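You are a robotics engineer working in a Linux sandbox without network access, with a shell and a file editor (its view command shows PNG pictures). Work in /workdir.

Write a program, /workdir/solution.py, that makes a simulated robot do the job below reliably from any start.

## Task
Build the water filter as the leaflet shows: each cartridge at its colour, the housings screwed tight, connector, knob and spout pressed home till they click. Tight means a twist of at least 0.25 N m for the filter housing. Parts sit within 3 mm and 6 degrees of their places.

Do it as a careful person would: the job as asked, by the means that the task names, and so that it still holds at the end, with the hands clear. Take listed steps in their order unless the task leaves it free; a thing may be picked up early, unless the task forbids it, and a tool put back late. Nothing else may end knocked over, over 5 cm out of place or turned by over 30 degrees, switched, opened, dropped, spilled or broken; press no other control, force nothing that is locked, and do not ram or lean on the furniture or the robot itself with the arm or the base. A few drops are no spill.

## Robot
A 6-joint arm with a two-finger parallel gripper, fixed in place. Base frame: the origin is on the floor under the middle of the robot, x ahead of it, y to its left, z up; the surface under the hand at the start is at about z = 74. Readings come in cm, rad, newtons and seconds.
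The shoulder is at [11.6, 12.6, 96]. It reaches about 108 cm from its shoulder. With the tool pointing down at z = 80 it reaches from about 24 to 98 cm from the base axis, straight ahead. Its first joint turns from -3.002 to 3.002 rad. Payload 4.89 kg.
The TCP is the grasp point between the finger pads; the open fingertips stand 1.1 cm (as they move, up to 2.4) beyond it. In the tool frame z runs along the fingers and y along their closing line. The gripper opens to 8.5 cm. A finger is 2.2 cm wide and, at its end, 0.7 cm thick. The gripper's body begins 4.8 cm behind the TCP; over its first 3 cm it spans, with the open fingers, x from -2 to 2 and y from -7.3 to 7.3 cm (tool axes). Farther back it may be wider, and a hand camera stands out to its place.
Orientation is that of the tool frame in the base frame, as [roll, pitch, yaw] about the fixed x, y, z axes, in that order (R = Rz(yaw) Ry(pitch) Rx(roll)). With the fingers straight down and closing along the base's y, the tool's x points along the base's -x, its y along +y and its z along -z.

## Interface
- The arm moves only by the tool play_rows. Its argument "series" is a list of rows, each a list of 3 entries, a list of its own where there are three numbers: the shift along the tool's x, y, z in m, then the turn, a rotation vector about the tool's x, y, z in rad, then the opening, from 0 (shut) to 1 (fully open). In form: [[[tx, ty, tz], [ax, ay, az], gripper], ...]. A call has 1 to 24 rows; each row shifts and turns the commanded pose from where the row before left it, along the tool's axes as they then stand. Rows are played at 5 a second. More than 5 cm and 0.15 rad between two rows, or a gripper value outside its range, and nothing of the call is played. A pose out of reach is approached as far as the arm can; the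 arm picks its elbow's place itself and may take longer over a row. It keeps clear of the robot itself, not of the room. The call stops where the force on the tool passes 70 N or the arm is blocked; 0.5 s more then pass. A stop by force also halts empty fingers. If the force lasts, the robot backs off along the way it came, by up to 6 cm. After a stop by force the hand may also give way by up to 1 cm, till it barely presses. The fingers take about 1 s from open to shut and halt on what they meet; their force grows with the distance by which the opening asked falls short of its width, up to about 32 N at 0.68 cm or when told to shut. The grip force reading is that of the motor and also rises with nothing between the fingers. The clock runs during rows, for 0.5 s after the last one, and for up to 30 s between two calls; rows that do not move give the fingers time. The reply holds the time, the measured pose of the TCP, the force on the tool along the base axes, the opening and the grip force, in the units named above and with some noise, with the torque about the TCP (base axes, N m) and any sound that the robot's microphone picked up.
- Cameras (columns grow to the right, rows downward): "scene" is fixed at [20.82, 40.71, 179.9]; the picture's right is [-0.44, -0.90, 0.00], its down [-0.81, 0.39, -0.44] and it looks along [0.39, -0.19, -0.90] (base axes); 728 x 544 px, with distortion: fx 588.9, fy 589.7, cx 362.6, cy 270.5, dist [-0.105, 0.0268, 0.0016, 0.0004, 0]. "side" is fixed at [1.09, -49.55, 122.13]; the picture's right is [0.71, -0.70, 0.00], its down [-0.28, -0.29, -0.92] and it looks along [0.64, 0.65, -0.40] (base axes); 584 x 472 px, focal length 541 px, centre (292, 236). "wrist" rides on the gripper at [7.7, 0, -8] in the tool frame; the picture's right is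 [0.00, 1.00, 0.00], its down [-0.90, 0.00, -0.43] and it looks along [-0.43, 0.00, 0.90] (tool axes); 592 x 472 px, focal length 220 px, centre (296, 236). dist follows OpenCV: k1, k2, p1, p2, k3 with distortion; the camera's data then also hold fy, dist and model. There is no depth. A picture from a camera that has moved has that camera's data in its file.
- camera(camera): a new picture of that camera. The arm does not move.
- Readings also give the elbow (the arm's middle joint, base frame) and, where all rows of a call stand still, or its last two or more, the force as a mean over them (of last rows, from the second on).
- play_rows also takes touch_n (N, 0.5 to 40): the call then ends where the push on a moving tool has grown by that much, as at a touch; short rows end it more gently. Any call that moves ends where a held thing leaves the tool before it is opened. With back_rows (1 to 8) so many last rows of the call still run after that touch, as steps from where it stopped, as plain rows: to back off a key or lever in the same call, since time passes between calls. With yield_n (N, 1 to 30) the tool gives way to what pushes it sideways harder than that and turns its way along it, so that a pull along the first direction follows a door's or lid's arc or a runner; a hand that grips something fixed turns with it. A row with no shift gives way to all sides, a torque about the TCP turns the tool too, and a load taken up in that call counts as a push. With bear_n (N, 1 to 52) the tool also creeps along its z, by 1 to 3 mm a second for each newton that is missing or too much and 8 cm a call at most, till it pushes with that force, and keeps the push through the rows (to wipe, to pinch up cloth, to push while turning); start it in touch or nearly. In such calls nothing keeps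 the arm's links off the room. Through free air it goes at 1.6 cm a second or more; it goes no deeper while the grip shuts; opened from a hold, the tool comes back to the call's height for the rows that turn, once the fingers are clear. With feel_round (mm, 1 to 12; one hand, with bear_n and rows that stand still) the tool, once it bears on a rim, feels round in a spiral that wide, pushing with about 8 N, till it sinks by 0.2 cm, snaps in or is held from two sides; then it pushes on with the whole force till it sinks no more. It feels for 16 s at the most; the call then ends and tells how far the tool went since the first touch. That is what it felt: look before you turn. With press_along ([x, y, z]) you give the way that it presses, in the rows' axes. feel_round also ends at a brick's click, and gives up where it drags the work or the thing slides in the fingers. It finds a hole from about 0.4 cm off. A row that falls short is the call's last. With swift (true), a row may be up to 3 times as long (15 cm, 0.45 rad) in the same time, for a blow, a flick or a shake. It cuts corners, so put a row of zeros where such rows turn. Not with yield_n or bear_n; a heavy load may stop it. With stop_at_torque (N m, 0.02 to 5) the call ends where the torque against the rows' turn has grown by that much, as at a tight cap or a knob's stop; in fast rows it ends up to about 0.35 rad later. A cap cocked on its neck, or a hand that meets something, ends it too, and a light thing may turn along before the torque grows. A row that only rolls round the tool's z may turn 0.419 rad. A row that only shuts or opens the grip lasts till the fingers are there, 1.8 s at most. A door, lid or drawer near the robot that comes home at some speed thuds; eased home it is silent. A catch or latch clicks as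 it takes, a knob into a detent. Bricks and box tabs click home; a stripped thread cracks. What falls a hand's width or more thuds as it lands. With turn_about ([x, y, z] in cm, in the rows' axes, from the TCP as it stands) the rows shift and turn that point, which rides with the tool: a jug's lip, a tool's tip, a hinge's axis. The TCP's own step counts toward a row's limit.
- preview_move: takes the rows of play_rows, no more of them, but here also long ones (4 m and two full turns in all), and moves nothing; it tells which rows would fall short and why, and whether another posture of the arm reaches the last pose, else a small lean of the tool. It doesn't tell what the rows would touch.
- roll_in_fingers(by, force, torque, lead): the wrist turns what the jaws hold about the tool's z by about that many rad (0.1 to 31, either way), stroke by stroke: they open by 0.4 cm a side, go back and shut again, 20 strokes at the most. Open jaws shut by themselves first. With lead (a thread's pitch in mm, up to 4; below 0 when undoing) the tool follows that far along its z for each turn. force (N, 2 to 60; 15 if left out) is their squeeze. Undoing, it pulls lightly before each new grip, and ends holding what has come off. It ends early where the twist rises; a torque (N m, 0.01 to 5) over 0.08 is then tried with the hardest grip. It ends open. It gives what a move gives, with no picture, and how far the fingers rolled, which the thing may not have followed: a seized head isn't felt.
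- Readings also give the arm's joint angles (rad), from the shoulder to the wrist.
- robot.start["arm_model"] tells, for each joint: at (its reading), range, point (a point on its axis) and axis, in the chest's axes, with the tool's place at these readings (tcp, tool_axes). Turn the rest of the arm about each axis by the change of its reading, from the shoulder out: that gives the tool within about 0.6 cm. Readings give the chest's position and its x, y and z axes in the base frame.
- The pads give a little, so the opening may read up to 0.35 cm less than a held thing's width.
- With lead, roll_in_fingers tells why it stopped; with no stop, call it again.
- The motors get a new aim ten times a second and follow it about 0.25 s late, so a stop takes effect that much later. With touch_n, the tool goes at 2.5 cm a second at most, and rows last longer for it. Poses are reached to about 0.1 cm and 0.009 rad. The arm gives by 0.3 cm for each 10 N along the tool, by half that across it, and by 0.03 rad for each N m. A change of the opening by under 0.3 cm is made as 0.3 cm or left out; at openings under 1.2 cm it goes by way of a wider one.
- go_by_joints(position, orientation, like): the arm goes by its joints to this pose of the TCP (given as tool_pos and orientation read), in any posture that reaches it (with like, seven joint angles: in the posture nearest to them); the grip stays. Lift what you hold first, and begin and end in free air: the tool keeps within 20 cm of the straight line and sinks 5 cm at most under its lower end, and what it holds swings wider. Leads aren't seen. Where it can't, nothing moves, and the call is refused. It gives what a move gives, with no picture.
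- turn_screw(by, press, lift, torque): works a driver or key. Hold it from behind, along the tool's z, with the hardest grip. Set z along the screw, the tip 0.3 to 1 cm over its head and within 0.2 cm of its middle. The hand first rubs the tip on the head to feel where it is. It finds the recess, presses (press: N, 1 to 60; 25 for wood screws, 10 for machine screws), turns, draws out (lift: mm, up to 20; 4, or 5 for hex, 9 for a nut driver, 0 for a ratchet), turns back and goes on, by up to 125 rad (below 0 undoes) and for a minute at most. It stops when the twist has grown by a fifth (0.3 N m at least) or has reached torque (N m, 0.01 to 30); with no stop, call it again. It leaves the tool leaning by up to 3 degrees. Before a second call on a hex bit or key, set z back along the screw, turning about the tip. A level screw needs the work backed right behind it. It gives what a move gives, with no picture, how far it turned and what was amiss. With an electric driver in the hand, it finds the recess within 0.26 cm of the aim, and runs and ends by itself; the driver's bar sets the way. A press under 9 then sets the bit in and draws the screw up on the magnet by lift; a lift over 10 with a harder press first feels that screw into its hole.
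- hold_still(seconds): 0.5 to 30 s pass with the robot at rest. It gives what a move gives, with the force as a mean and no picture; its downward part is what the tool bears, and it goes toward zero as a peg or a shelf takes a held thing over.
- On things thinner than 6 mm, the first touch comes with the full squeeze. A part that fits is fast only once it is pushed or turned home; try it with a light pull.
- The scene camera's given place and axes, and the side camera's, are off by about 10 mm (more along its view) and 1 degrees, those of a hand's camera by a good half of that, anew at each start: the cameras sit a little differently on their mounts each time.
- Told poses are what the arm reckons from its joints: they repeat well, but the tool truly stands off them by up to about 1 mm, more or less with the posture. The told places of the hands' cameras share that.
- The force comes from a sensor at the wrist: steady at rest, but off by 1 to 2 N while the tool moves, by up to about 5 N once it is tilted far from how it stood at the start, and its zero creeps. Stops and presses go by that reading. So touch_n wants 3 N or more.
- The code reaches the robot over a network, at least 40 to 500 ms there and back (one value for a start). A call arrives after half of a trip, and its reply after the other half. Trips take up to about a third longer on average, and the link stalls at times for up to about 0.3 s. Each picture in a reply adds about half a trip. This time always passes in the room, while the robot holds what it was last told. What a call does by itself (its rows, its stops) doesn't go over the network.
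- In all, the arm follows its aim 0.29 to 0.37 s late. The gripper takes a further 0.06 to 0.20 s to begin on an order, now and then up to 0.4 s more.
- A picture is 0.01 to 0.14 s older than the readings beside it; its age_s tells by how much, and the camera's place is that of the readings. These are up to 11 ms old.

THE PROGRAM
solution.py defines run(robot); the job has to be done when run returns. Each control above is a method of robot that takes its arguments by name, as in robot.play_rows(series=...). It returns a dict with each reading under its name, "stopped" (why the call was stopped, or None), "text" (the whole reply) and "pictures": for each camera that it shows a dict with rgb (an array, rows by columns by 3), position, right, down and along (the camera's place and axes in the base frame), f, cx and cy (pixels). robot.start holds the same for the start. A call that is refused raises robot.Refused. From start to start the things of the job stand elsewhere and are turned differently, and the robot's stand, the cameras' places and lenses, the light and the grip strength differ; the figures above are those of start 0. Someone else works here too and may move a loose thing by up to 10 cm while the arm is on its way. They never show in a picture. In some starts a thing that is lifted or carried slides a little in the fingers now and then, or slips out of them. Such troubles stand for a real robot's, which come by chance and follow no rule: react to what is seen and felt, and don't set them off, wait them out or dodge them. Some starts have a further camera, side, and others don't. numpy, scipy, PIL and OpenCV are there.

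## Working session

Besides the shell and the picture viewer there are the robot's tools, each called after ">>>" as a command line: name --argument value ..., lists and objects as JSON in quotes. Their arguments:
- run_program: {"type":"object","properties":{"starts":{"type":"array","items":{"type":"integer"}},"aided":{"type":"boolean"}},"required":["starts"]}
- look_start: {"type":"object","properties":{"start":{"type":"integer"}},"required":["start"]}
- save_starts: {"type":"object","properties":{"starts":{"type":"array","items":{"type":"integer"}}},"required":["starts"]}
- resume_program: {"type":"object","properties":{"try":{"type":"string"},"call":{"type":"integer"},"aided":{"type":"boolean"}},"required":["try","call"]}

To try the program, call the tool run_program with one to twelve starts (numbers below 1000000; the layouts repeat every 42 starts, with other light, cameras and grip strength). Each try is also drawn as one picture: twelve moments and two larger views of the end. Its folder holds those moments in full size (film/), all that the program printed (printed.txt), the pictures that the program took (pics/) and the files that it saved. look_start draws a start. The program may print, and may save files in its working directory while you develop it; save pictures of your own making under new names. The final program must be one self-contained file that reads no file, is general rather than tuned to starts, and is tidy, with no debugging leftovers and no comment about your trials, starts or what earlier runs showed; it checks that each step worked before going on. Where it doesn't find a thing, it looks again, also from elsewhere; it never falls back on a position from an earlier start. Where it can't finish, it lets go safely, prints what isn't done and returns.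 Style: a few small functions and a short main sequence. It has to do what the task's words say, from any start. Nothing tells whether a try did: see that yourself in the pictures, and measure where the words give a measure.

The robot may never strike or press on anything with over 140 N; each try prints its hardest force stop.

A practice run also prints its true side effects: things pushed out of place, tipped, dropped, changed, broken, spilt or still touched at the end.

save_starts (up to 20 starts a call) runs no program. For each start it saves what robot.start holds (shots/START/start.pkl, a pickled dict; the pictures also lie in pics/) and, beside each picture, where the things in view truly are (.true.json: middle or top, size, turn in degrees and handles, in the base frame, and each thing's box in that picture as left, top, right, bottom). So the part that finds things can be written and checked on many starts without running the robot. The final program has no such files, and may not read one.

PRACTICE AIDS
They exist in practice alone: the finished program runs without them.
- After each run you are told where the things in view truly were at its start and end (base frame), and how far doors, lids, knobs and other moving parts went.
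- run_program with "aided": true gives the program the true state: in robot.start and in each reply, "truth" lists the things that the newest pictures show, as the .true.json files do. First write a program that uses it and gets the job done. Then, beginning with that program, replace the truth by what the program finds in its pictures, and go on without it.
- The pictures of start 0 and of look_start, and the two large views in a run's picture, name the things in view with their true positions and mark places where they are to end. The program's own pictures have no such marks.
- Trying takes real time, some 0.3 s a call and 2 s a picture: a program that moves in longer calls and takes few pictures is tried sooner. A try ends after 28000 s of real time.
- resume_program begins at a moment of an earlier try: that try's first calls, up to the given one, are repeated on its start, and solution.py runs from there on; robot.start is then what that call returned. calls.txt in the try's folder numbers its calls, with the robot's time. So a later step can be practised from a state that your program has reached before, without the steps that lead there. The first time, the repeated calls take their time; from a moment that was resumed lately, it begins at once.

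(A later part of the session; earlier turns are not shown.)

```bash
cd /workdir/dev; cat src/30_vision.py src/35_shapes.py
```

```text
# ---------------------------------------------------------------- pictures and outline fitting

PALM_EDGE = np.array([2.0, 0.0, -4.8])


def gripper_links(opening):
    """The gripper's links on the +y side as (y0, z0, y1, z1, radius, half width in x), in the tool frame."""
    y, tip = opening / 2, tip_depth(opening)
    swung = np.arcsin((y - 0.57) / 5.75)
    knuckle = (3.06 + 3.18 * np.cos(0.57 - swung), -8.35 + 3.18 * np.sin(0.57 - swung))
    return [(y + 0.37, tip - 0.37, y + 0.37, tip - 3.75, 0.37, 1.1),
            (y + 0.7, tip - 2.6, y + 2.55, tip - 5.1, 0.55, 1.4),
            (y + 2.55, tip - 5.1, *knuckle, 0.6, 1.4),
            (*knuckle, 3.06, -8.35, 0.6, 1.4),
            (y + 0.75, tip - 4.45, 1.32, -7.75, 0.6, 1.95)]


def link_corners(opening):
    for y0, z0, y1, z1, radius, width in gripper_links(opening):
        way = unit(np.array([0, y1 - y0, z1 - z0])) * radius
        across = np.cross(X, way)
        ends = [np.array([0, y0, z0]) - way, np.array([0, y1, z1]) + way]
        corners = np.array([end + a * across + b * width * X for end in ends for a in (1, -1) for b in (1, -1)])
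        yield corners
        yield corners * [1, -1, 1]


def camera_pose(picture):
    axes = np.array([picture["right"], picture["down"], picture["along"]]).T
    return pose(picture["position"], Rotation.from_matrix(axes).as_matrix())


class View:
    """A picture with its camera. For the hand's camera, the tool pose, the mount and the opening are given."""

    def __init__(self, picture, tool=None, mount=None, opening=0.0):
        self.focal = np.array([picture["f"], picture.get("fy", picture["f"])])
        self.centre = np.array([picture["cx"], picture["cy"]]) - 0.5
        self.rgb = np.ascontiguousarray(picture["rgb"])
        if "dist" in picture:
            matrix = np.array([[self.focal[0], 0, self.centre[0]], [0, self.focal[1], self.centre[1]], [0, 0, 1]])
            self.rgb = cv2.undistort(self.rgb, matrix, np.array(picture["dist"], float))
        self.image = cv2.GaussianBlur(np.sqrt(self.rgb.astype(np.float32) / 255), (0, 0), 0.6)
        self.tool, self.opening = tool, opening
        self.place(camera_pose(picture) if tool is None else tool @ mount)

    def place(self, camera):
        self.pose, self.eye = camera, camera[:3, 3]
        self.free = np.ones(self.rgb.shape[:2], np.uint8)
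        if self.tool is not None:
            for corners in link_corners(self.opening):
                hull = cv2.convexHull(self.project(apply(self.tool, corners)).clip(-3000, 3000).astype(np.int32))
                cv2.fillConvexPoly(self.free, hull, 0)
            self.free = cv2.erode(self.free, np.ones((7, 7), np.uint8))

    def project(self, points):
        local = (points - self.eye) @ self.pose[:3, :3]
        return local[..., :2] / np.maximum(local[..., 2:], 0.3) * self.focal + self.centre

    def shows(self, points, covers=()):
        """Which points lie in the picture, and neither behind the fingers nor behind one of the covers."""
        pixels, size = self.project(points), np.array(self.rgb.shape[1::-1])
        inside = ((pixels > 3) & (pixels < size - 4)).all(-1)
        column, row = np.moveaxis(pixels.clip(0, size - 1).astype(int), -1, 0)
        clear = self.free[row, column] > 0
        if self.tool is not None:
            clear |= np.abs(apply(inverse(self.tool), points)[..., 1]) < self.opening / 2 - 0.1
            clear &= row < self.project(apply(self.tool, PALM_EDGE))[1]
        for shape, place in covers:
            clear &= ~shape.hides(apply(inverse(place), points), apply(inverse(place), self.eye))
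        return inside & clear


def sample(image, pixels, method=cv2.INTER_LINEAR):
    """The image's values at an array of pixels of any shape."""
    flat = pixels.reshape(-1, 2).astype(np.float32)
    count = len(flat)
    flat = np.resize(flat, (count // 1024 + 1, 1024, 2)) if count else np.zeros((1, 1, 2), np.float32)
    values = cv2.remap(image, flat, None, method, borderMode=cv2.BORDER_REPLICATE)
    return values.reshape(-1, *image.shape[2:])[:count].reshape(*pixels.shape[:-1], *image.shape[2:])


def circle(centre, radius, count):
    """Points of a level circle and their outward directions."""
    angles = (np.arange(count) + 0.5) * 2 * np.pi / count
    outward = np.c_[np.cos(angles), np.sin(angles), np.zeros(count)]
    return np.asarray(centre) + radius * outward, outward


def find_edges(view, points, tangents, outward, polarity, reach):
    """For each outline point: the normal in the picture, the offset along it to the best edge, and its strength."""
    pixels = view.project(points)
    way = unit(view.project(points + 0.01 * tangents) - pixels)
    normal = way[:, ::-1] * [1, -1]
    normal *= np.where(((view.project(points + 0.01 * outward) - pixels) * normal).sum(1) < 0, -1, 1)[:, None]
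    steps = np.arange(-reach - 0.75, reach + 0.76, 0.25)
    lines = pixels[:, None] + steps[:, None] * normal[:, None]
    colours = sum(sample(view.image, lines + k * way[:, None], cv2.INTER_CUBIC) for k in (-1, 0, 1)) / 3
    slope, steps = colours[:, 4:] - colours[:, :-4], steps[2:-2]
    strength = np.linalg.norm(slope, axis=2) * (slope.sum(2) * polarity[:, None] >= 0)
    peaks = (strength[:, 1:-1] >= strength[:, :-2]) & (strength[:, 1:-1] > strength[:, 2:])
    merit = peaks * np.sqrt(strength[:, 1:-1]) * np.exp(-0.7 * (steps[1:-1] / reach) ** 2)
    best, index = merit.argmax(1) + 1, np.arange(len(points))
    before, peak, after = (strength[index, best + k] for k in (-1, 0, 1))
    offset = steps[best] + np.clip(0.125 * (before - after) / (before - 2 * peak + after - 1e-9), -0.25, 0.25)
    return normal, offset, peak * (merit.max(1) > 0)


def edge_equations(shape, frame, view, reach, covers=()):
    """Offsets to the outline's edges in pixels, their weights, and their slopes for moves of thing and camera."""
    points, tangents, outward, polarity = shape.outline(apply(inverse(frame), view.eye))
    seen = view.shows(apply(frame, points), covers)
    points, rotation = apply(frame, points[seen]), frame[:3, :3]
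    normal, offset, strength = find_edges(view, points, tangents[seen] @ rotation.T, outward[seen] @ rotation.T, polarity[seen], reach)
    local = apply(inverse(view.pose), points)
    slope = normal * view.focal / local[:, 2:]
    slope = np.c_[slope, -(slope * local[:, :2]).sum(1) / local[:, 2]]
    moved = slope @ view.pose[:3, :3].T
    slopes = np.c_[moved, np.cross(points - frame[:3, 3], moved), -slope, -np.cross(local, slope)]
    return offset, np.clip((strength - 0.008) / 0.04, 0, 1), slopes


def fit(shape, frame, views, slack, reaches=(5, 4, 3, 2, 1.5, 1.5), mount=None, covers=()):
    """Moves a shape until its outline lies on the pictures' edges.

    slack tells how far it may shift and turn about the base axes, as six standard deviations or as a covariance.
    With a mount, the hand camera's place is fitted too. covers are round things, as (shape, pose), that may hide
    edges. Returns the pose, the share of the outline that lies on edges, and the mount.
    """
    stiffness = np.diag(np.r_[np.zeros(6), [1.0] * 3, [2500.0] * 3] * (1 if mount is not None else 1e12))
    stiffness[:6, :6] = np.linalg.inv(slack if np.ndim(slack) == 2 else np.diag(np.square(slack)))
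    total, match = np.zeros(12), 0.0
    for reach in reaches:
        offset, weight, slopes = map(np.concatenate, zip(*(edge_equations(shape, frame, view, reach, covers) for view in views)))
        if len(offset) < 12:
            return frame, 0.0, mount
        change = np.zeros(12)
        for scale in np.array([1, 0.5, 0.3, 0.3]) * reach:
            trust = 0.5 * weight / (1 + ((offset - slopes @ change) / scale) ** 2) ** 2
            change = np.linalg.solve(slopes.T @ (slopes * trust[:, None]) + stiffness, slopes.T @ (trust * offset) - stiffness @ total)
        total += change
        match = np.mean(weight * (np.abs(offset - slopes @ change) < 0.9))
        frame = pose(frame[:3, 3] + change[:3], turn(change[3:6]) @ frame[:3, :3])
        if mount is not None:
            mount = mount @ pose(change[6:9], turn(change[9:]))
            for view in views:
                view.place(view.tool @ mount)
    return frame, match, mount


# ---------------------------------------------------------------- the shapes

def stroke(start, end, polarity=0, spacing=0.8):
    """A straight edge. The polarity is 1 where it is brighter on its right, -1 where darker and 0 where unknown."""
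    start, span = np.array(start, float), np.subtract(end, start)
    count = int(np.linalg.norm(span) / spacing) + 1
    tangents = np.tile(unit(span), (count, 1))
    return start + np.outer((np.arange(count) + 0.5) / count, span), tangents, unit(np.cross(tangents, Z)), np.full(count, polarity)


def rim(centre, radius, count, polarity=0):
    points, outward = circle(centre, radius, count)
    return points, np.cross(Z, outward), outward, np.full(count, polarity)


def border(length, width, height, polarity, corner=0.5):
    """The four edges of a level rectangle."""
    x, y = length / 2, width / 2
    sides = [([corner - x, -y], [x - corner, -y]), ([x, corner - y], [x, y - corner])]
    return [stroke([*(sign * np.array(a)), height], [*(sign * np.array(b)), height], polarity) for a, b in sides for sign in (1, -1)]


class Wire:
    """A shape whose edges are the same from wherever it is seen."""

    def __init__(self, *edges):
        self.edges = tuple(map(np.concatenate, zip(*edges)))

    def outline(self, eye):
        return self.edges


class Block:
    """A box between two corners."""

    def __init__(self, low, high):
        self.middle, self.half = np.add(high, low) / 2, np.subtract(high, low) / 2

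    def distance(self, points):
        beyond = np.abs(points - self.middle) - self.half
        return np.linalg.norm(np.maximum(beyond, 0), axis=-1) + np.minimum(beyond.max(-1), 0)


class Lathe:
    """A round part: cylinders (bottom, top, radius) stacked along z, and the radius of a hole through them."""

    def __init__(self, pieces, hole=0.0, spacing=0.25):
        self.pieces, self.hole = np.array(pieces, float), hole
        self.bottom, self.top, self.radius = self.pieces[:, 0].min(), self.pieces[:, 1].max(), self.pieces[:, 2].max()
        rims = [(z, r) for bottom, top, r in pieces for z in (bottom, top)
                if not any(low <= z <= high and wider > r for low, high, wider in pieces)]
        rims += [(z, hole) for z in (self.bottom, self.top) if hole]
        self.rim_points, self.rim_outward = map(np.vstack, zip(*(circle(z * Z, r, int(2 * np.pi * r / spacing) + 4) for z, r in rims)))
        self.skin = np.vstack([circle(z * Z, r, 16)[0] for bottom, top, r in pieces for z in np.linspace(bottom, top, int(top - bottom) + 2)])
        self.heights, self.radii = np.array([(z, r) for bottom, top, r in pieces for z in np.arange(bottom + spacing / 2, top, spacing)]).T
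        bottom, top, radius = pieces[-1]
        levels = np.linspace(bottom, top, 9)[1::2] if hole < 0.5 * radius else [top - 0.15]
        self.core = np.vstack([circle(z * Z, (radius + hole) / 2, 32 // len(levels))[0] for z in levels])

    def distance(self, points):
        across = np.hypot(points[..., :1], points[..., 1:2]) - self.pieces[:, 2]
        beyond = np.maximum(self.pieces[:, 0] - points[..., 2:], points[..., 2:] - self.pieces[:, 1])
        solid = (np.hypot(np.maximum(across, 0), np.maximum(beyond, 0)) + np.minimum(np.maximum(across, beyond), 0)).min(-1)
        return np.maximum(solid, self.hole - np.hypot(points[..., 0], points[..., 1])) if self.hole else solid

    def hides(self, points, eye, margin=-0.02):
        """Which points the part covers as seen from the eye, all in the part's frame."""
        ray = eye - points
        a = (ray[:, :2] ** 2).sum(1)[:, None] + 1e-9
        b = (ray[:, :2] * points[:, :2]).sum(1)[:, None] / a
        square = b ** 2 - ((points[:, :2] ** 2).sum(1)[:, None] - (self.pieces[:, 2] + margin) ** 2) / a
        root = np.sqrt(np.maximum(square, 0))
        low, high = ((self.pieces[:, k] + sign * margin - points[:, 2:]) / (ray[:, 2:] + 1e-9) for k, sign in ((0, -1), (1, 1)))
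        enter = np.maximum(np.maximum(-b - root, np.minimum(low, high)), 0)
        leave = np.minimum(np.minimum(-b + root, np.maximum(low, high)), 1)
        walled = np.maximum(*(np.linalg.norm(points[:, None, :2] + share[..., None] * ray[:, None, :2], axis=2) for share in (enter, leave)))
        return ((enter < leave) & (walled > self.hole - margin)).any(1)

    def outline(self, eye):
        graze = np.arccos(np.minimum(self.radii / (np.hypot(*eye[:2]) + 1e-9), 1))
        angles = bearing(eye) + np.r_[graze, -graze]
        sides = np.c_[np.cos(angles), np.sin(angles), 0 * angles]
        points = np.vstack([self.rim_points, sides * np.tile(self.radii, 2)[:, None] + np.outer(np.tile(self.heights, 2), Z)])
        tangents = np.vstack([np.cross(Z, self.rim_outward), np.tile(Z, (len(sides), 1))])
        seen = ~self.hides(points, eye) & np.r_[np.ones(len(self.rim_points), bool), np.tile(graze > 0.1, 2)]
        return points[seen], tangents[seen], np.vstack([self.rim_outward, sides])[seen], np.zeros(seen.sum())


class Ring(Lathe):
    """A ring of round cord."""

    def __init__(self, middle, cord):
        super().__init__([(-cord, cord, middle + cord)], middle - cord)
        self.core, self.outward = circle(0, middle, 80)
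        self.skin = np.vstack([circle(z * Z, middle + r, 20)[0] for r, z in ((cord, 0), (-cord, 0), (0, cord), (0, -cord))])

    def outline(self, eye):
        tangents = np.cross(Z, self.outward)
        across = unit(np.cross(tangents, eye - self.core))
        outward = np.vstack([across, -across])
        return np.tile(self.core, (2, 1)) + self.top * outward, np.tile(tangents, (2, 1)), outward, np.zeros(len(outward))


def with_fittings(edges, fittings, eye):
    """Joins a body's edges and those of its round fittings, less what the fittings hide."""
    for shape, place in fittings:
        points, *rest = shape.outline(eye - place)
        edges = edges + [(points + place, *rest)]
    edges = list(map(np.concatenate, zip(*edges)))
    hidden = np.any([shape.hides(edges[0] - place, eye - place) for shape, place in fittings], axis=0)
    return tuple(column[~hidden] for column in edges)


class Tube:
    """A tube that bends in the y-z plane, given by points on its middle line, with round fittings as (shape, place)."""

    def __init__(self, line, radius, fittings):
        self.core, self.radius, self.fittings = line, radius, fittings
        bend, ring = np.cross(X, unit(np.gradient(line, axis=0))), circle(0, 1, 24)[1]
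        self.normals = (ring[:, :1] * X + ring[:, 1:2] * bend[:, None]).reshape(-1, 3)
        self.wall = np.repeat(line, len(ring), axis=0) + radius * self.normals
        self.skin = np.vstack([self.wall.reshape(len(line), -1, 3)[::4, ::6].reshape(-1, 3), circle(0, radius, 4)[0]]
                              + [shape.skin[::2] + place for shape, place in fittings])

    def distance(self, points):
        return np.linalg.norm(points[..., None, :] - self.core[::2], axis=-1).min(-1) - self.radius - 0.05

    def hides(self, points, eye):
        way, offset = unit(eye - points)[:, None], self.core[2:-2] - points[:, None]
        ahead = np.maximum((offset * way).sum(2, keepdims=True), 0)
        return (np.linalg.norm(offset - ahead * way, axis=2) < self.radius - 0.015).any(1)

    def outline(self, eye):
        rays = unit(eye - self.wall)
        grazed = np.abs((self.normals * rays).sum(1)) < 0.13
        sides = self.wall[grazed], unit(np.cross(self.normals, rays)[grazed]), self.normals[grazed], np.zeros(grazed.sum())
        edges = with_fittings([sides], self.fittings, eye)
        return tuple(column[~self.hides(edges[0], eye)] for column in edges)


class Slab:
    """A box with rounded edges, with level rims over it and round fittings as (shape, place)."""

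    def __init__(self, length, width, heights, rounding, rims, fittings):
        self.sides = Wire(*border(length - 2 * rounding, width - 2 * rounding, 0, -1, 0.3))
        self.heights, self.rounding, self.rims, self.fittings = heights, rounding, rims, fittings

    def outline(self, eye):
        points, tangents, outward, polarity = self.sides.edges
        beside = ((eye - points) * outward).sum(1) > self.rounding
        core = points + np.outer(np.where(beside, self.heights[0] + self.rounding, self.heights[1] - self.rounding), Z)
        across = unit(np.cross(tangents, eye - core))
        across *= np.sign((across * outward).sum(1))[:, None]
        return with_fittings([(core + self.rounding * across, tangents, across, polarity), *self.rims], self.fittings, eye)


# ---------------------------------------------------------------- the kit

# Places on the filter's base, whose x runs from the IN port to the knob and whose y points to its back.
DECK = 2.8
NECKS = [np.array([x, 0.0, 4.4]) for x in (-11.2, -2.7, 5.8)]
PORT = np.array([-16.62, 0.0, 4.0])
SOCKET = np.array([11.98, 1.6, 5.0])
STEM = np.array([16.0, -1.8, 4.2])
NECK_RIMS = [rim(neck, 2.02, 48, 1) for neck in NECKS]
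SMALL_RIMS = [rim(PORT, 0.5, 14, 1), rim(PORT, 0.9, 20), rim(SOCKET, 0.6, 20, 1), rim(STEM, 0.35, 10)]
BASE_BORDER = border(37.05, 9.52, 2.5, -1)
BASE = Slab(37.05, 9.54, (0.3, DECK), 0.5, NECK_RIMS + [rim(STEM, 0.35, 10)],
            [(Lathe([(DECK - PORT[2], 0, 0.87)], 0.49, 0.2), PORT), (Lathe([(DECK - SOCKET[2], 0, 0.88)], 0.57, 0.2), SOCKET)])

RAIL = 0.7
SPOUT_HOLDER = np.array([8.0, -1.35, BOARD])
LEAFLET_LEAN = 0.47
LEAFLET_SIDE = 9 * turn(-LEAFLET_LEAN * X) @ Z

# The things that stay where they are: their edges, and their solids as (shape, pose).
FURNISHINGS = {
    "base": (Wire(*NECK_RIMS, *SMALL_RIMS, *BASE_BORDER),
             [(Block([-18.5, -4.75, 0], [18.5, 4.75, DECK]), pose())]
             + [(Lathe([(0, 0.8, 0.55)]), pose(neck)) for neck in NECKS]
             + [(Lathe([(DECK - place[2], 0, radius)], hole), pose(place))
                for place, radius, hole in [(neck, 2.3, 2.0) for neck in NECKS] + [(PORT, 0.9, 0.5), (SOCKET, 0.9, 0.6), (STEM, 0.35, 0)]]),
    "seal board": (Wire(*border(21, 24, BOARD, -1)),
                   [(Block([-10.5, -12, 0], [10.5, 12, BOARD]), pose())]
                   + [(Block([-10.2, -0.3, 0], [10.2, 0.3, RAIL - 0.12]), pose([0, y, BOARD])) for y in (-9.3, -6.7)]),
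    "spout board": (Wire(*border(23, 24, BOARD, -1)),
                    [(Block([-11.5, -12, 0], [11.5, 12, BOARD]), pose()),
                     (Lathe([(0, 1.0, 0.9)], hole=0.5), pose([-8, -8, BOARD])), (Lathe([(0, 1.7, 1.0)], hole=0.6), pose(SPOUT_HOLDER))]),
    "leaflet": (Wire(stroke([-21, 0, 0.15], [21, 0, 0.15], -1), stroke(21 * X, 21 * X + LEAFLET_SIDE, -1),
                     stroke(LEAFLET_SIDE - 21 * X, -21 * X, -1)),
                [(Block([-21.3, -0.3, 0], [21.3, 20, 30.2]), pose(rotation=turn(-LEAFLET_LEAN * X)))]),
    "basket": (Wire(*border(22.4, 31.3, 7.2, 0, 3)), [(Block([-11.7, -16.2, 0], [11.7, 16.2, 9.0]), pose())]),
    "wall": (Wire(stroke([0, -25, 0], [0, 25, 0])), [(Block([-20, -80, 0], [0, 80, 100]), pose())]),
}

SPOUT_LINE = np.array([[0, 0, z] for z in np.arange(3.6, 12.5, 0.3)]
                      + [[0, 2.8 * np.cos(a) - 2.8, 12.6 + 2.8 * np.sin(a)] for a in np.linspace(0, np.pi, 45)])
SPOUT = Tube(SPOUT_LINE, 0.565, [(Lathe([(1.75, 4.05, 0.76)]), 0 * Y), (Lathe([(11.35, 12.58, 0.66)], spacing=0.15), -5.6 * Y)])
SPOUT_BOX = Block([-0.8, -6.3, 0], [0.8, 1.0, 16.1])
HOUSING = Lathe([(-4.9, -3.3, 2.82), (-3.3, 4.75, 2.65)], spacing=0.35)
CARTRIDGE = Lathe([(-4.25, 4.25, 1.85)], hole=0.58, spacing=0.3)
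CAP = Lathe([(-0.6, 0.45, 2.19)])
SEAL = Ring(2.6, 0.24)
KNOB = Lathe([(-0.9, 0.8, 1.32)], spacing=0.2)
CONNECTOR = Lathe([(-2.0, -0.8, 0.485), (0.3, 1.8, 0.43), (-0.8, 0.3, 0.88)], spacing=0.15)
COLLAR = Lathe([(-0.6, 0.1, 1.69), (0.1, 0.61, 1.4)], hole=0.95, spacing=0.2)

# Each kind of part: how many there are, its shape, the width that the jaws take, the stretch of its axis where they
# take it, and its tint beside the table's with the spread of that tint: (log red/green, log blue/green, log brightness).
Kind = namedtuple("Kind", "count shape width stretch tint spread")
KINDS = {
    "housing": Kind(3, HOUSING, 5.3, (1.2, 4.6), (-0.30, 0.31, 0.4), (0.08, 0.07, 0.45)),
    "sediment cartridge": Kind(1, CARTRIDGE, 3.7, (0.8, 4.2), (-0.18, 0.15, 0.75), (0.04, 0.045, 0.35)),
    "carbon cartridge": Kind(1, CARTRIDGE, 3.7, (0.8, 4.2), (-0.21, 0.32, -0.5), (0.06, 0.06, 0.35)),
    "mineral cartridge": Kind(1, CARTRIDGE, 3.7, (0.8, 4.2), (-0.73, -0.11, 0.05), (0.17, 0.1, 0.5)),
    "cap": Kind(3, CAP, 4.38, (-0.55, 0.45), (-0.69, 0.78, -0.05), (0.17, 0.17, 0.5)),
    "seal": Kind(3, SEAL, 0.6, (-0.2, 0.2), (0.58, 0.1, -0.15), (0.2, 0.1, 0.5)),
    "knob": Kind(1, KNOB, 2.64, (-0.85, 0.7), (-0.23, 0.31, -0.55), (0.06, 0.06, 0.5)),
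    "connector": Kind(1, CONNECTOR, 1.8, (-0.8, 0.3), (-0.6, 0.73, -0.25), (0.17, 0.17, 0.6)),
    "collar": Kind(1, COLLAR, 3.3, (-0.6, 0.05), (-0.16, 0.21, -0.05), (0.07, 0.07, 0.6)),
    "spout": Kind(1, SPOUT, 1.16, (11.2, 14.0), (-0.15, 0.16, 0.2), (0.1, 0.12, 0.7)),
}
BOARD_TINT = np.array([-0.08, 0.04, 0.5])

# The leaflet's steps in their order: the part, where its origin ends on the base, how far above that the hand brings
# it, how far before that it enters, and the push that sends it home.
Step = namedtuple("Step", "name home early lead push")
STEPS = ([Step("seal", neck - 1.4 * Z, 1.8, 0.3, 0) for neck in NECKS]
         + [Step(f"{filling} cartridge", neck + 2.65 * Z, 0, 2.4, 0) for filling, neck in zip(("sediment", "carbon", "mineral"), NECKS)]
         + [Step("cap", neck + 6.6 * Z, 0, 0.9, 0) for neck in NECKS]
         + [Step("housing", neck + 3.7 * Z, 0.9, 7.5, 0) for neck in NECKS]
         + [Step("knob", STEM - 0.3 * Z, 0, 1.2, 25), Step("connector", PORT + 0.83 * Z, 0, 1.2, 25),
            Step("collar", SOCKET - 1.6 * Z, 0, 2.2, 0), Step("spout", SOCKET - 2.25 * Z, 0, 2.25, 22)])
THREAD_PITCH = 0.3
THREAD_TURN = 6 * np.pi
TIGHT = 0.45
```

```bash
cd /workdir/dev; cat src/40_find.py src/45_world.py
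```

```text
# ---------------------------------------------------------------- finding things

class Plan:
    """A level grid of places on the table, between two corners given in a frame."""

    def __init__(self, frame, low, high, cell):
        self.frame, self.low, self.cell = frame, np.array(low, float), cell
        x, y = np.meshgrid(np.arange(low[0], high[0], cell), np.arange(low[1], high[1], cell))
        self.points, self.shape = apply(frame, np.dstack([x, y, 0 * x])), x.shape

    def peaks(self, merit, apart, count):
        """The places and grid indices of the highest local maxima."""
        top = (merit == ndimage.maximum_filter(merit, 2 * int(apart / self.cell) + 1)) & (merit > 0)
        cells = np.argwhere(top)[np.argsort(-merit[top])[:count]]
        return [(self.points[tuple(cell)], tuple(cell)) for cell in cells]


def edge_evidence(views, plan, height):
    """How clearly the pictures get brighter at each place on a level plane, in each of 16 directions."""
    points = plan.points + height * Z
    ways = np.array([heading(angle)[:2] for angle in np.arange(16) * np.pi / 8], np.float32)
    total, count = np.zeros((*plan.shape, 16), np.float32), np.full(plan.shape, 0.5, np.float32)
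    for view in views:
        nearness = np.minimum(1, (35 / np.linalg.norm(points - view.eye, axis=2)) ** 2) * view.shows(points) if view.tool is not None \
            else view.shows(points)
        if nearness.any():
            grey = sample(cv2.GaussianBlur(view.image.mean(2), (0, 0), 1.0), view.project(points))
            slope = np.dstack(np.gradient(grey)[::-1])
            size = np.linalg.norm(slope, axis=2, keepdims=True)
            total += np.maximum(slope / (size + 1e-6) @ ways.T, 0) ** 6 * size / (size + 0.015) * nearness[..., None].astype(np.float32)
            count += nearness
    return np.moveaxis(total / count[..., None], 2, 0)


def search(wire, views, plan, yaws, count):
    """The poses on the table at which a shape's edges are best borne out."""
    points, _, outward, polarity = (part[::len(wire.edges[0]) // 90 + 1] for part in wire.edges)
    margin = int(np.linalg.norm(points[:, :2], axis=1).max() / plan.cell) + 1
    wide = Plan(plan.frame, plan.low - margin * plan.cell, plan.low + (np.array(plan.shape[::-1]) + margin) * plan.cell, plan.cell)
    levels = np.round(points[:, 2] / 0.6) * 0.6
    evidence = {level: edge_evidence(views, wide, level) for level in set(levels)}
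    merit = np.zeros((len(yaws), *plan.shape), np.float32)
    for layer, yaw in zip(merit, yaws):
        cells = np.round(points @ turn(yaw * Z).T / plan.cell).astype(int) + margin
        for (column, row, _), way, sign, level in zip(cells, outward, polarity, levels):
            facing = int(np.round((bearing(way) + yaw) * 8 / np.pi))
            for side in ([0, 8], [0], [8])[sign]:
                layer += evidence[level][(facing + side) % 16, row:row + plan.shape[0], column:column + plan.shape[1]]
    return [pose(place, plan.frame[:3, :3] @ turn(yaws[merit[:, row, column].argmax()] * Z))
            for place, (row, column) in plan.peaks(merit.max(0), 2.0, count)]


def find_wire(wire, views, plan, yaws, height_slack=0.1):
    """The best pose of a shape that stands on the table, and the share of its edges that were found."""
    slack = [1, 1, height_slack, 0.003, 0.003, 0.05]
    fits = [fit(wire, frame, views, slack)[:2] for frame in search(wire, views, plan, yaws, 3)]
    return max(fits, key=lambda result: result[1], default=(None, 0.0))


class Part:
    """A part with its pose, how well the pictures bore that out, and the step in which it was fitted."""

    def __init__(self, name, frame, score=0.0):
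        self.name, self.shape, self.pose, self.score = name, KINDS[name].shape, frame, score
        self.fitted = None

    @property
    def place(self):
        return self.pose[:3, 3]

    @property
    def axis(self):
        return self.pose[:3, 2]


class World:
    """Where the furnishings and the parts are believed to be."""

    def __init__(self):
        self.frames, self.parts = {}, []

    def missing(self, name):
        return KINDS[name].count - sum(part.name == name for part in self.parts)

    def solids(self, but=None):
        fixed = [(shape, frame @ place) for name, frame in self.frames.items() for shape, place in FURNISHINGS[name][1]]
        return fixed + [(SPOUT_BOX if part.shape is SPOUT else part.shape, part.pose) for part in self.parts if part is not but]

    def room(self, points, but=None, most=1.5):
        """The distance from each point to the nearest thing other than the table."""
        low, high = points.reshape(-1, 3).min(0), points.reshape(-1, 3).max(0)
        room = np.full(points.shape[:-1], float(most))
        for shape, frame in self.solids(but):
            back = inverse(frame)
            if shape.distance(apply(back, (low + high) / 2)) < np.linalg.norm(high - low) / 2 + most:
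                room = np.minimum(room, shape.distance(apply(back, points)))
        return room

    def clearance(self, points, but=None, most=1.5):
        return np.minimum(self.room(points, but, most), points[..., 2] - self.frames["base"][2, 3])

    def vacant(self, part):
        """Whether no known part stands where a newly seen one would."""
        return all(np.linalg.norm(part.place - other.place) > 1.2 for other in self.parts)

    def covers(self, place, but=None, within=9):
        """The round things around a place."""
        return [(shape, frame) for shape, frame in self.solids(but)
                if isinstance(shape, Lathe) and np.linalg.norm(frame[:2, 3] - place[:2]) < within]

    def ground(self, points):
        """The height over the table of what a part would lie on at these places."""
        height = np.zeros(points.shape[:-1])
        for name in [name for name in ("seal board", "spout board", "base") if name in self.frames]:
            block = FURNISHINGS[name][1][0][0]
            inside = (np.abs(apply(inverse(self.frames[name]), points)[..., :2]) < block.half[:2]).all(-1)
            height[inside] = 2 * block.half[2]
            if name == "seal board":
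                height[inside & (np.abs(apply(inverse(self.frames[name]), points)[..., 1] + 8) < 3.2)] += RAIL
        return height


def seat_of(world, step):
    """Where the hand lets go of a step's part. A seal falls the last bit, and a housing is screwed down from there."""
    return world.frames["base"] @ pose(step.home + step.early * Z)


def tints(view, pixels):
    logs = np.log(sample(view.image, pixels) ** 2 + 0.02)
    return np.stack([logs[..., 0] - logs[..., 1], logs[..., 2] - logs[..., 1], logs.mean(-1)], -1)


def table_tint(world, view):
    """The tint that the bare table has in a picture."""
    points = Plan(pose([*view.eye[:2], TABLE]), (-36, -36), (36, 36), 1.5).points.reshape(-1, 3)
    height = world.ground(points)
    points = points + np.outer(height, Z)
    bare = view.shows(points) & (world.room(points + 2 * Z) > 0.9) & (np.hypot(*(points - view.eye)[:, :2].T) < 1.2 * (view.eye[2] - TABLE))
    found = tints(view, view.project(points[bare])) - np.outer(height[bare], BOARD_TINT)
    warmth = found[:, 0] - found[:, 1]
    return np.median(found[warmth >= np.percentile(warmth, 30)], axis=0) if len(found) > 10 else np.array([0.25, -0.25, -1.0])


def likeness(name, tint):
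    """How likely a tint beside the table's belongs to a kind of part rather than to wood."""
    kind, warmth, cast = KINDS[name], tint[..., 0] - tint[..., 1], tint[..., 0] + tint[..., 1]
    own = np.exp(-0.5 * (((tint - kind.tint) / kind.spread) ** 2).sum(-1))
    wood = np.exp(-0.5 * ((np.maximum(np.abs(warmth + 0.06) - 0.06, 0) / 0.05) ** 2 + (cast / 0.1) ** 2))
    return own / (own + wood + 0.05)


def postures(shape):
    """The ways in which a part may rest at the origin, in groups: on an end, on its side, leaning on an edge."""
    slim = shape.top - shape.bottom > 2 * shape.radius
    groups = [[pose(-shape.bottom * Z)], [along(shape.radius * Z, heading(angle)) for angle in np.arange(16) * np.pi / 16]]
    lift = 0.42 * shape.radius - 0.9 * shape.bottom
    return groups if slim else groups + [[pose(lift * Z, turn(0.43 * heading(angle))) for angle in np.arange(8) * np.pi / 4]]


LEVELS = np.array([0.3, 0.9, 1.4, 2.0, 2.8, 4.0, 6.0, 8.0])


def colour_evidence(world, views, plan, names):
    """For each kind, how much the places at each level over the ground look like it from all sides."""
    ground = plan.points + world.ground(plan.points)[..., None] * Z
    evidence = np.zeros((len(names), len(LEVELS), *plan.shape), np.float32)
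    for index, level in enumerate(LEVELS):
        points, total, count = ground + level * Z, evidence[:, index], np.full(plan.shape, 0.1)
        for view in views:
            distance = np.linalg.norm(points - view.eye, axis=2)
            seen = view.shows(points) & (distance < 2 * (view.eye[2] - TABLE))
            weight = (25 / np.maximum(distance[seen], 20)) ** 2
            tint = tints(view, view.project(points[seen])) - view.table
            count[seen] += weight
            for layer, name in zip(total, names):
                layer[seen] += weight * likeness(name, tint)
        total /= count
    return dict(zip(names, evidence))


def template_merit(shape, rest, evidence, cell):
    """For each place: the evidence inside the upper half of a part that rests there, less that around it."""
    steps = np.arange(-16, 17) * cell
    levels = np.flatnonzero(LEVELS > 0.7 * rest[2, 3])
    z, y, x = np.meshgrid(LEVELS[levels], steps, steps, indexing="ij")
    distance = shape.distance(apply(inverse(rest), np.stack([x, y, z], -1)))
    inside = distance < 0
    used = np.flatnonzero(inside.any((1, 2)))
    gap = np.array([ndimage.distance_transform_edt(~inside[k]) * cell for k in used])
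    around = (gap > 0.5) & (gap < 1.3)
    kernels = inside[used] / inside.sum() - 0.8 * around / around.sum()
    return sum(cv2.filter2D(evidence[level], -1, kernel, borderType=cv2.BORDER_REPLICATE) for level, kernel in zip(levels[used], kernels))


def colour_guesses(world, name, evidence, plan):
    """Poses at which the colours speak for a part."""
    kind, found = KINDS[name], []
    ground = plan.points + world.ground(plan.points)[..., None] * Z
    vacant = world.room(ground + 1.5 * Z) > 0
    for rests in postures(kind.shape):
        merit = np.array([template_merit(kind.shape, rest, evidence, plan.cell) for rest in rests])
        for _, (row, column) in plan.peaks(merit.max(0) * vacant - 0.08, 1.5, world.missing(name) + 2):
            for rest in [rests[k] for k in np.argsort(-merit[:, row, column])[:2]]:
                frame = pose(ground[row, column], plan.frame[:3, :3]) @ rest
                found += [frame, frame @ FLIP][:2 if len(kind.shape.pieces) > 1 else 1]
    return found


def holder_guesses(world):
    """Poses of the spout in its holder or loose in its socket, turned any way."""
    holders = [world.frames[name] @ pose(place) for name, place in (("spout board", SPOUT_HOLDER), ("base", STEPS[-1].home)) if name in world.frames]
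    return [holder @ pose(rotation=turn(yaw * Z) @ turn(0.06 * X)) for holder in holders for yaw in np.arange(0, 2 * np.pi, 0.2)]


def cocked_seal_guesses(world, neck):
    return [world.frames["base"] @ pose(neck - 0.45 * Z, turn(0.27 * heading(angle))) for angle in np.arange(8) * np.pi / 4]


def edge_maps(view):
    """For eight directions: how near each pixel is to an edge that runs across that direction."""
    down, right = np.gradient(cv2.GaussianBlur(view.image, (0, 0), 0.7), axis=(0, 1))
    size = np.sqrt((right ** 2 + down ** 2).sum(2))
    shares = [((right * np.cos(angle) + down * np.sin(angle)) ** 2).sum(2) / (size ** 2 + 1e-9) for angle in np.arange(8) * np.pi / 8]
    strengths = [np.float32(share ** 3 * size / (size + 0.015)) for share in shares]
    return np.array([cv2.GaussianBlur(cv2.dilate(strength, np.ones((3, 3))), (0, 0), 1.0) * view.free for strength in strengths])


def outline_merit(shape, rotation, places, view, edges):
    """How well a shape's outline meets a picture's edges at each of many places."""
    middle = places[len(places) // 2]
    outline = shape.outline((view.eye - middle) @ rotation)
    points, tangents = (column[::len(column) // 40 + 1] @ rotation.T for column in outline[:2])
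    ways = view.project(middle + points + 0.01 * tangents) - view.project(middle + points)
    facing = np.round(np.arctan2(ways[:, 0], -ways[:, 1]) * 8 / np.pi).astype(int) % 8
    pixels = (view.project(places[:, None] + points) + 0.5).clip(0, np.array(edges.shape[:0:-1]) - 1).astype(int)
    return edges[facing, pixels[..., 1], pixels[..., 0]].mean(1)


def attitudes(shape):
    """The ways in which a fallen part may have come to lie."""
    if shape is SPOUT:
        return [turn(yaw * Z) @ turn(side * np.pi / 2 * Y) for yaw in np.arange(0, 2 * np.pi, 0.07) for side in (1, -1)]
    rises = np.linspace(1, -1 if len(shape.pieces) > 1 else 0, min(int(30 * (shape.top ** 2 + shape.radius ** 2)), 240))
    return [swing(Z, np.sqrt(1 - rise ** 2) * heading(2.4 * k) + rise * Z) for k, rise in enumerate(rises)]


def edge_guesses(world, shape, views, place, span):
    """Lets a shape rest in every attitude all round a place. Returns the poses at which its outline best meets edges."""
    frame = pose([*place[:2], world.frames["base"][2, 3]])
    plan, wide = Plan(frame, (-span, -span), (span, span), 0.4), Plan(frame, (-span - 14, -span - 14), (span + 14, span + 14), 0.2)
    tops = np.max([(world.room(wide.points + level * Z) < 0) * (level + 0.1) for level in np.arange(0.1, 13, 0.2)], axis=0)
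    spots, middle, maps = plan.points.reshape(-1, 3), shape.core.mean(0), [edge_maps(view) for view in views]
    rotations, origins, merits = attitudes(shape), [], []
    for rotation in rotations:
        skin = (shape.skin - middle) @ rotation.T
        cells = ((spots[:, None, :2] + skin[:, :2] - wide.points[0, 0, :2]) / wide.cell + 0.5).astype(int)
        places = spots + np.outer((tops[cells[..., 1], cells[..., 0]] - skin[:, 2]).max(1), Z) - rotation @ middle
        merits.append(sum(outline_merit(shape, rotation, places, view, edges) for view, edges in zip(views, maps)).reshape(plan.shape))
        origins.append(places.reshape(*plan.shape, 3))
    merits = np.array(merits)
    return [pose(origins[k][row, column], rotations[k]) for _, (row, column) in plan.peaks(merits.max(0), 0.8, 20)
            for k in np.argsort(-merits[:, row, column])[:3]]


def near_views(views, place, count=5):
    seen = [view for view in views if view.shows(place[None])[0]]
    return sorted(seen, key=lambda view: np.linalg.norm(view.eye - place))[:count]


def colour_match(name, frame, views, covers=()):
    points = apply(frame, KINDS[name].shape.core)
    seen = [likeness(name, tints(view, view.project(points[view.shows(points, covers)])) - view.table) for view in views]
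    return np.concatenate(seen).mean() if sum(map(len, seen)) else 0.0


def examine(name, guess, views, covers=(), slack=(0.7, 0.7, 0.4, 0.2, 0.2, 0.2), reaches=(6, 5, 4, 3, 2, 1.5)):
    """Fits a part near a guess, and scores it by edges and colours."""
    views = near_views(views, apply(guess, KINDS[name].shape.core.mean(0)))
    if not views:
        return Part(name, guess)
    frame, match, _ = fit(KINDS[name].shape, guess, views, slack, reaches, covers=covers)
    return Part(name, frame, match * np.sqrt(colour_match(name, frame, views, covers)))


def appraise(world, name, guess, views, but=None, **options):
    """Examines a part among its neighbours. Its score falls where it would sink into things or float."""
    part = examine(name, guess, views, world.covers(guess[:3, 3], but), **options)
    gap = world.clearance(apply(part.pose, part.shape.skin), but).min()
    part.score *= np.clip(1.3 + gap, 0.3, 1) * np.clip(1.5 - gap, 0.7, 1)
    return part


def best_of(parts):
    return max(parts, key=lambda part: part.score)


def polish(world, part, views, but=None):
    """The best of several fits that begin around a part's pose. A part that stands on level ground is set straight."""
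    dice, name = np.random.default_rng(0), part.name
    part = appraise(world, name, part.pose, views, but)
    if part.shape is SPOUT:
        return part
    for trial in range(11):
        guess = pose(part.place + dice.normal(0, 0.3, 3), turn(dice.normal(0, 0.15, 3)) @ part.pose[:3, :3]) if trial else part.pose
        part = best_of([part, appraise(world, name, guess @ FLIP if trial % 3 == 0 and len(part.shape.pieces) > 1 else guess, views, but)])
    if abs(part.axis[2]) > 0.8:
        heights = world.ground(circle(part.place, part.shape.radius - 0.2, 16)[0])
        ground, up = world.frames["base"][2, 3] + heights.max(), np.sign(part.axis[2]) * Z
        if abs(part.place[2] + part.shape.bottom - ground) < 0.4 and np.mean(heights == heights.max()) > 0.5:
            level = along([*part.place[:2], ground - part.shape.bottom], up)
            straight = appraise(world, name, level, views, but, slack=(0.3, 0.3, 0.05, 0.002, 0.002, 0.002), reaches=(3, 2, 1.5))
            part = straight if straight.score > 0.88 * part.score else part
    return part


def best_fits(world, name, guesses, views):
    """The best distinct fits for a kind of part, one more than are missing."""
    ranked = sorted((appraise(world, name, guess, views) for guess in guesses), key=lambda part: -part.score)
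    distinct = [part for k, part in enumerate(ranked) if all(np.linalg.norm(part.place - other.place) > 1.5 for other in ranked[:k])]
    likely = [part for part in distinct if part.score > 0.2 and world.vacant(part)]
    return [best_of([part, polish(world, part, views)]) for part in likely[:world.missing(name) + 1]]


def find_parts(world, views, plan, least, fallen=None):
    """Adds to the world the missing parts that the pictures show on a plan. Around a place, they may lie anyhow."""
    names = [name for name in KINDS if world.missing(name)]
    evidence = colour_evidence(world, views, plan, names)
    for name in names:
        shape = KINDS[name].shape
        guesses = holder_guesses(world) if shape is SPOUT else colour_guesses(world, name, evidence[name], plan)
        found = best_fits(world, name, guesses + [seat_of(world, step) for step in STEPS if step.name == name], views)
        if fallen is not None and all(part.score < 0.65 for part in found):
            found += best_fits(world, name, edge_guesses(world, shape, views, fallen, 12), views)
        for part in sorted(found, key=lambda option: -option.score):
            if part.score > least and world.missing(name) and world.vacant(part):
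                world.parts.append(part)
```

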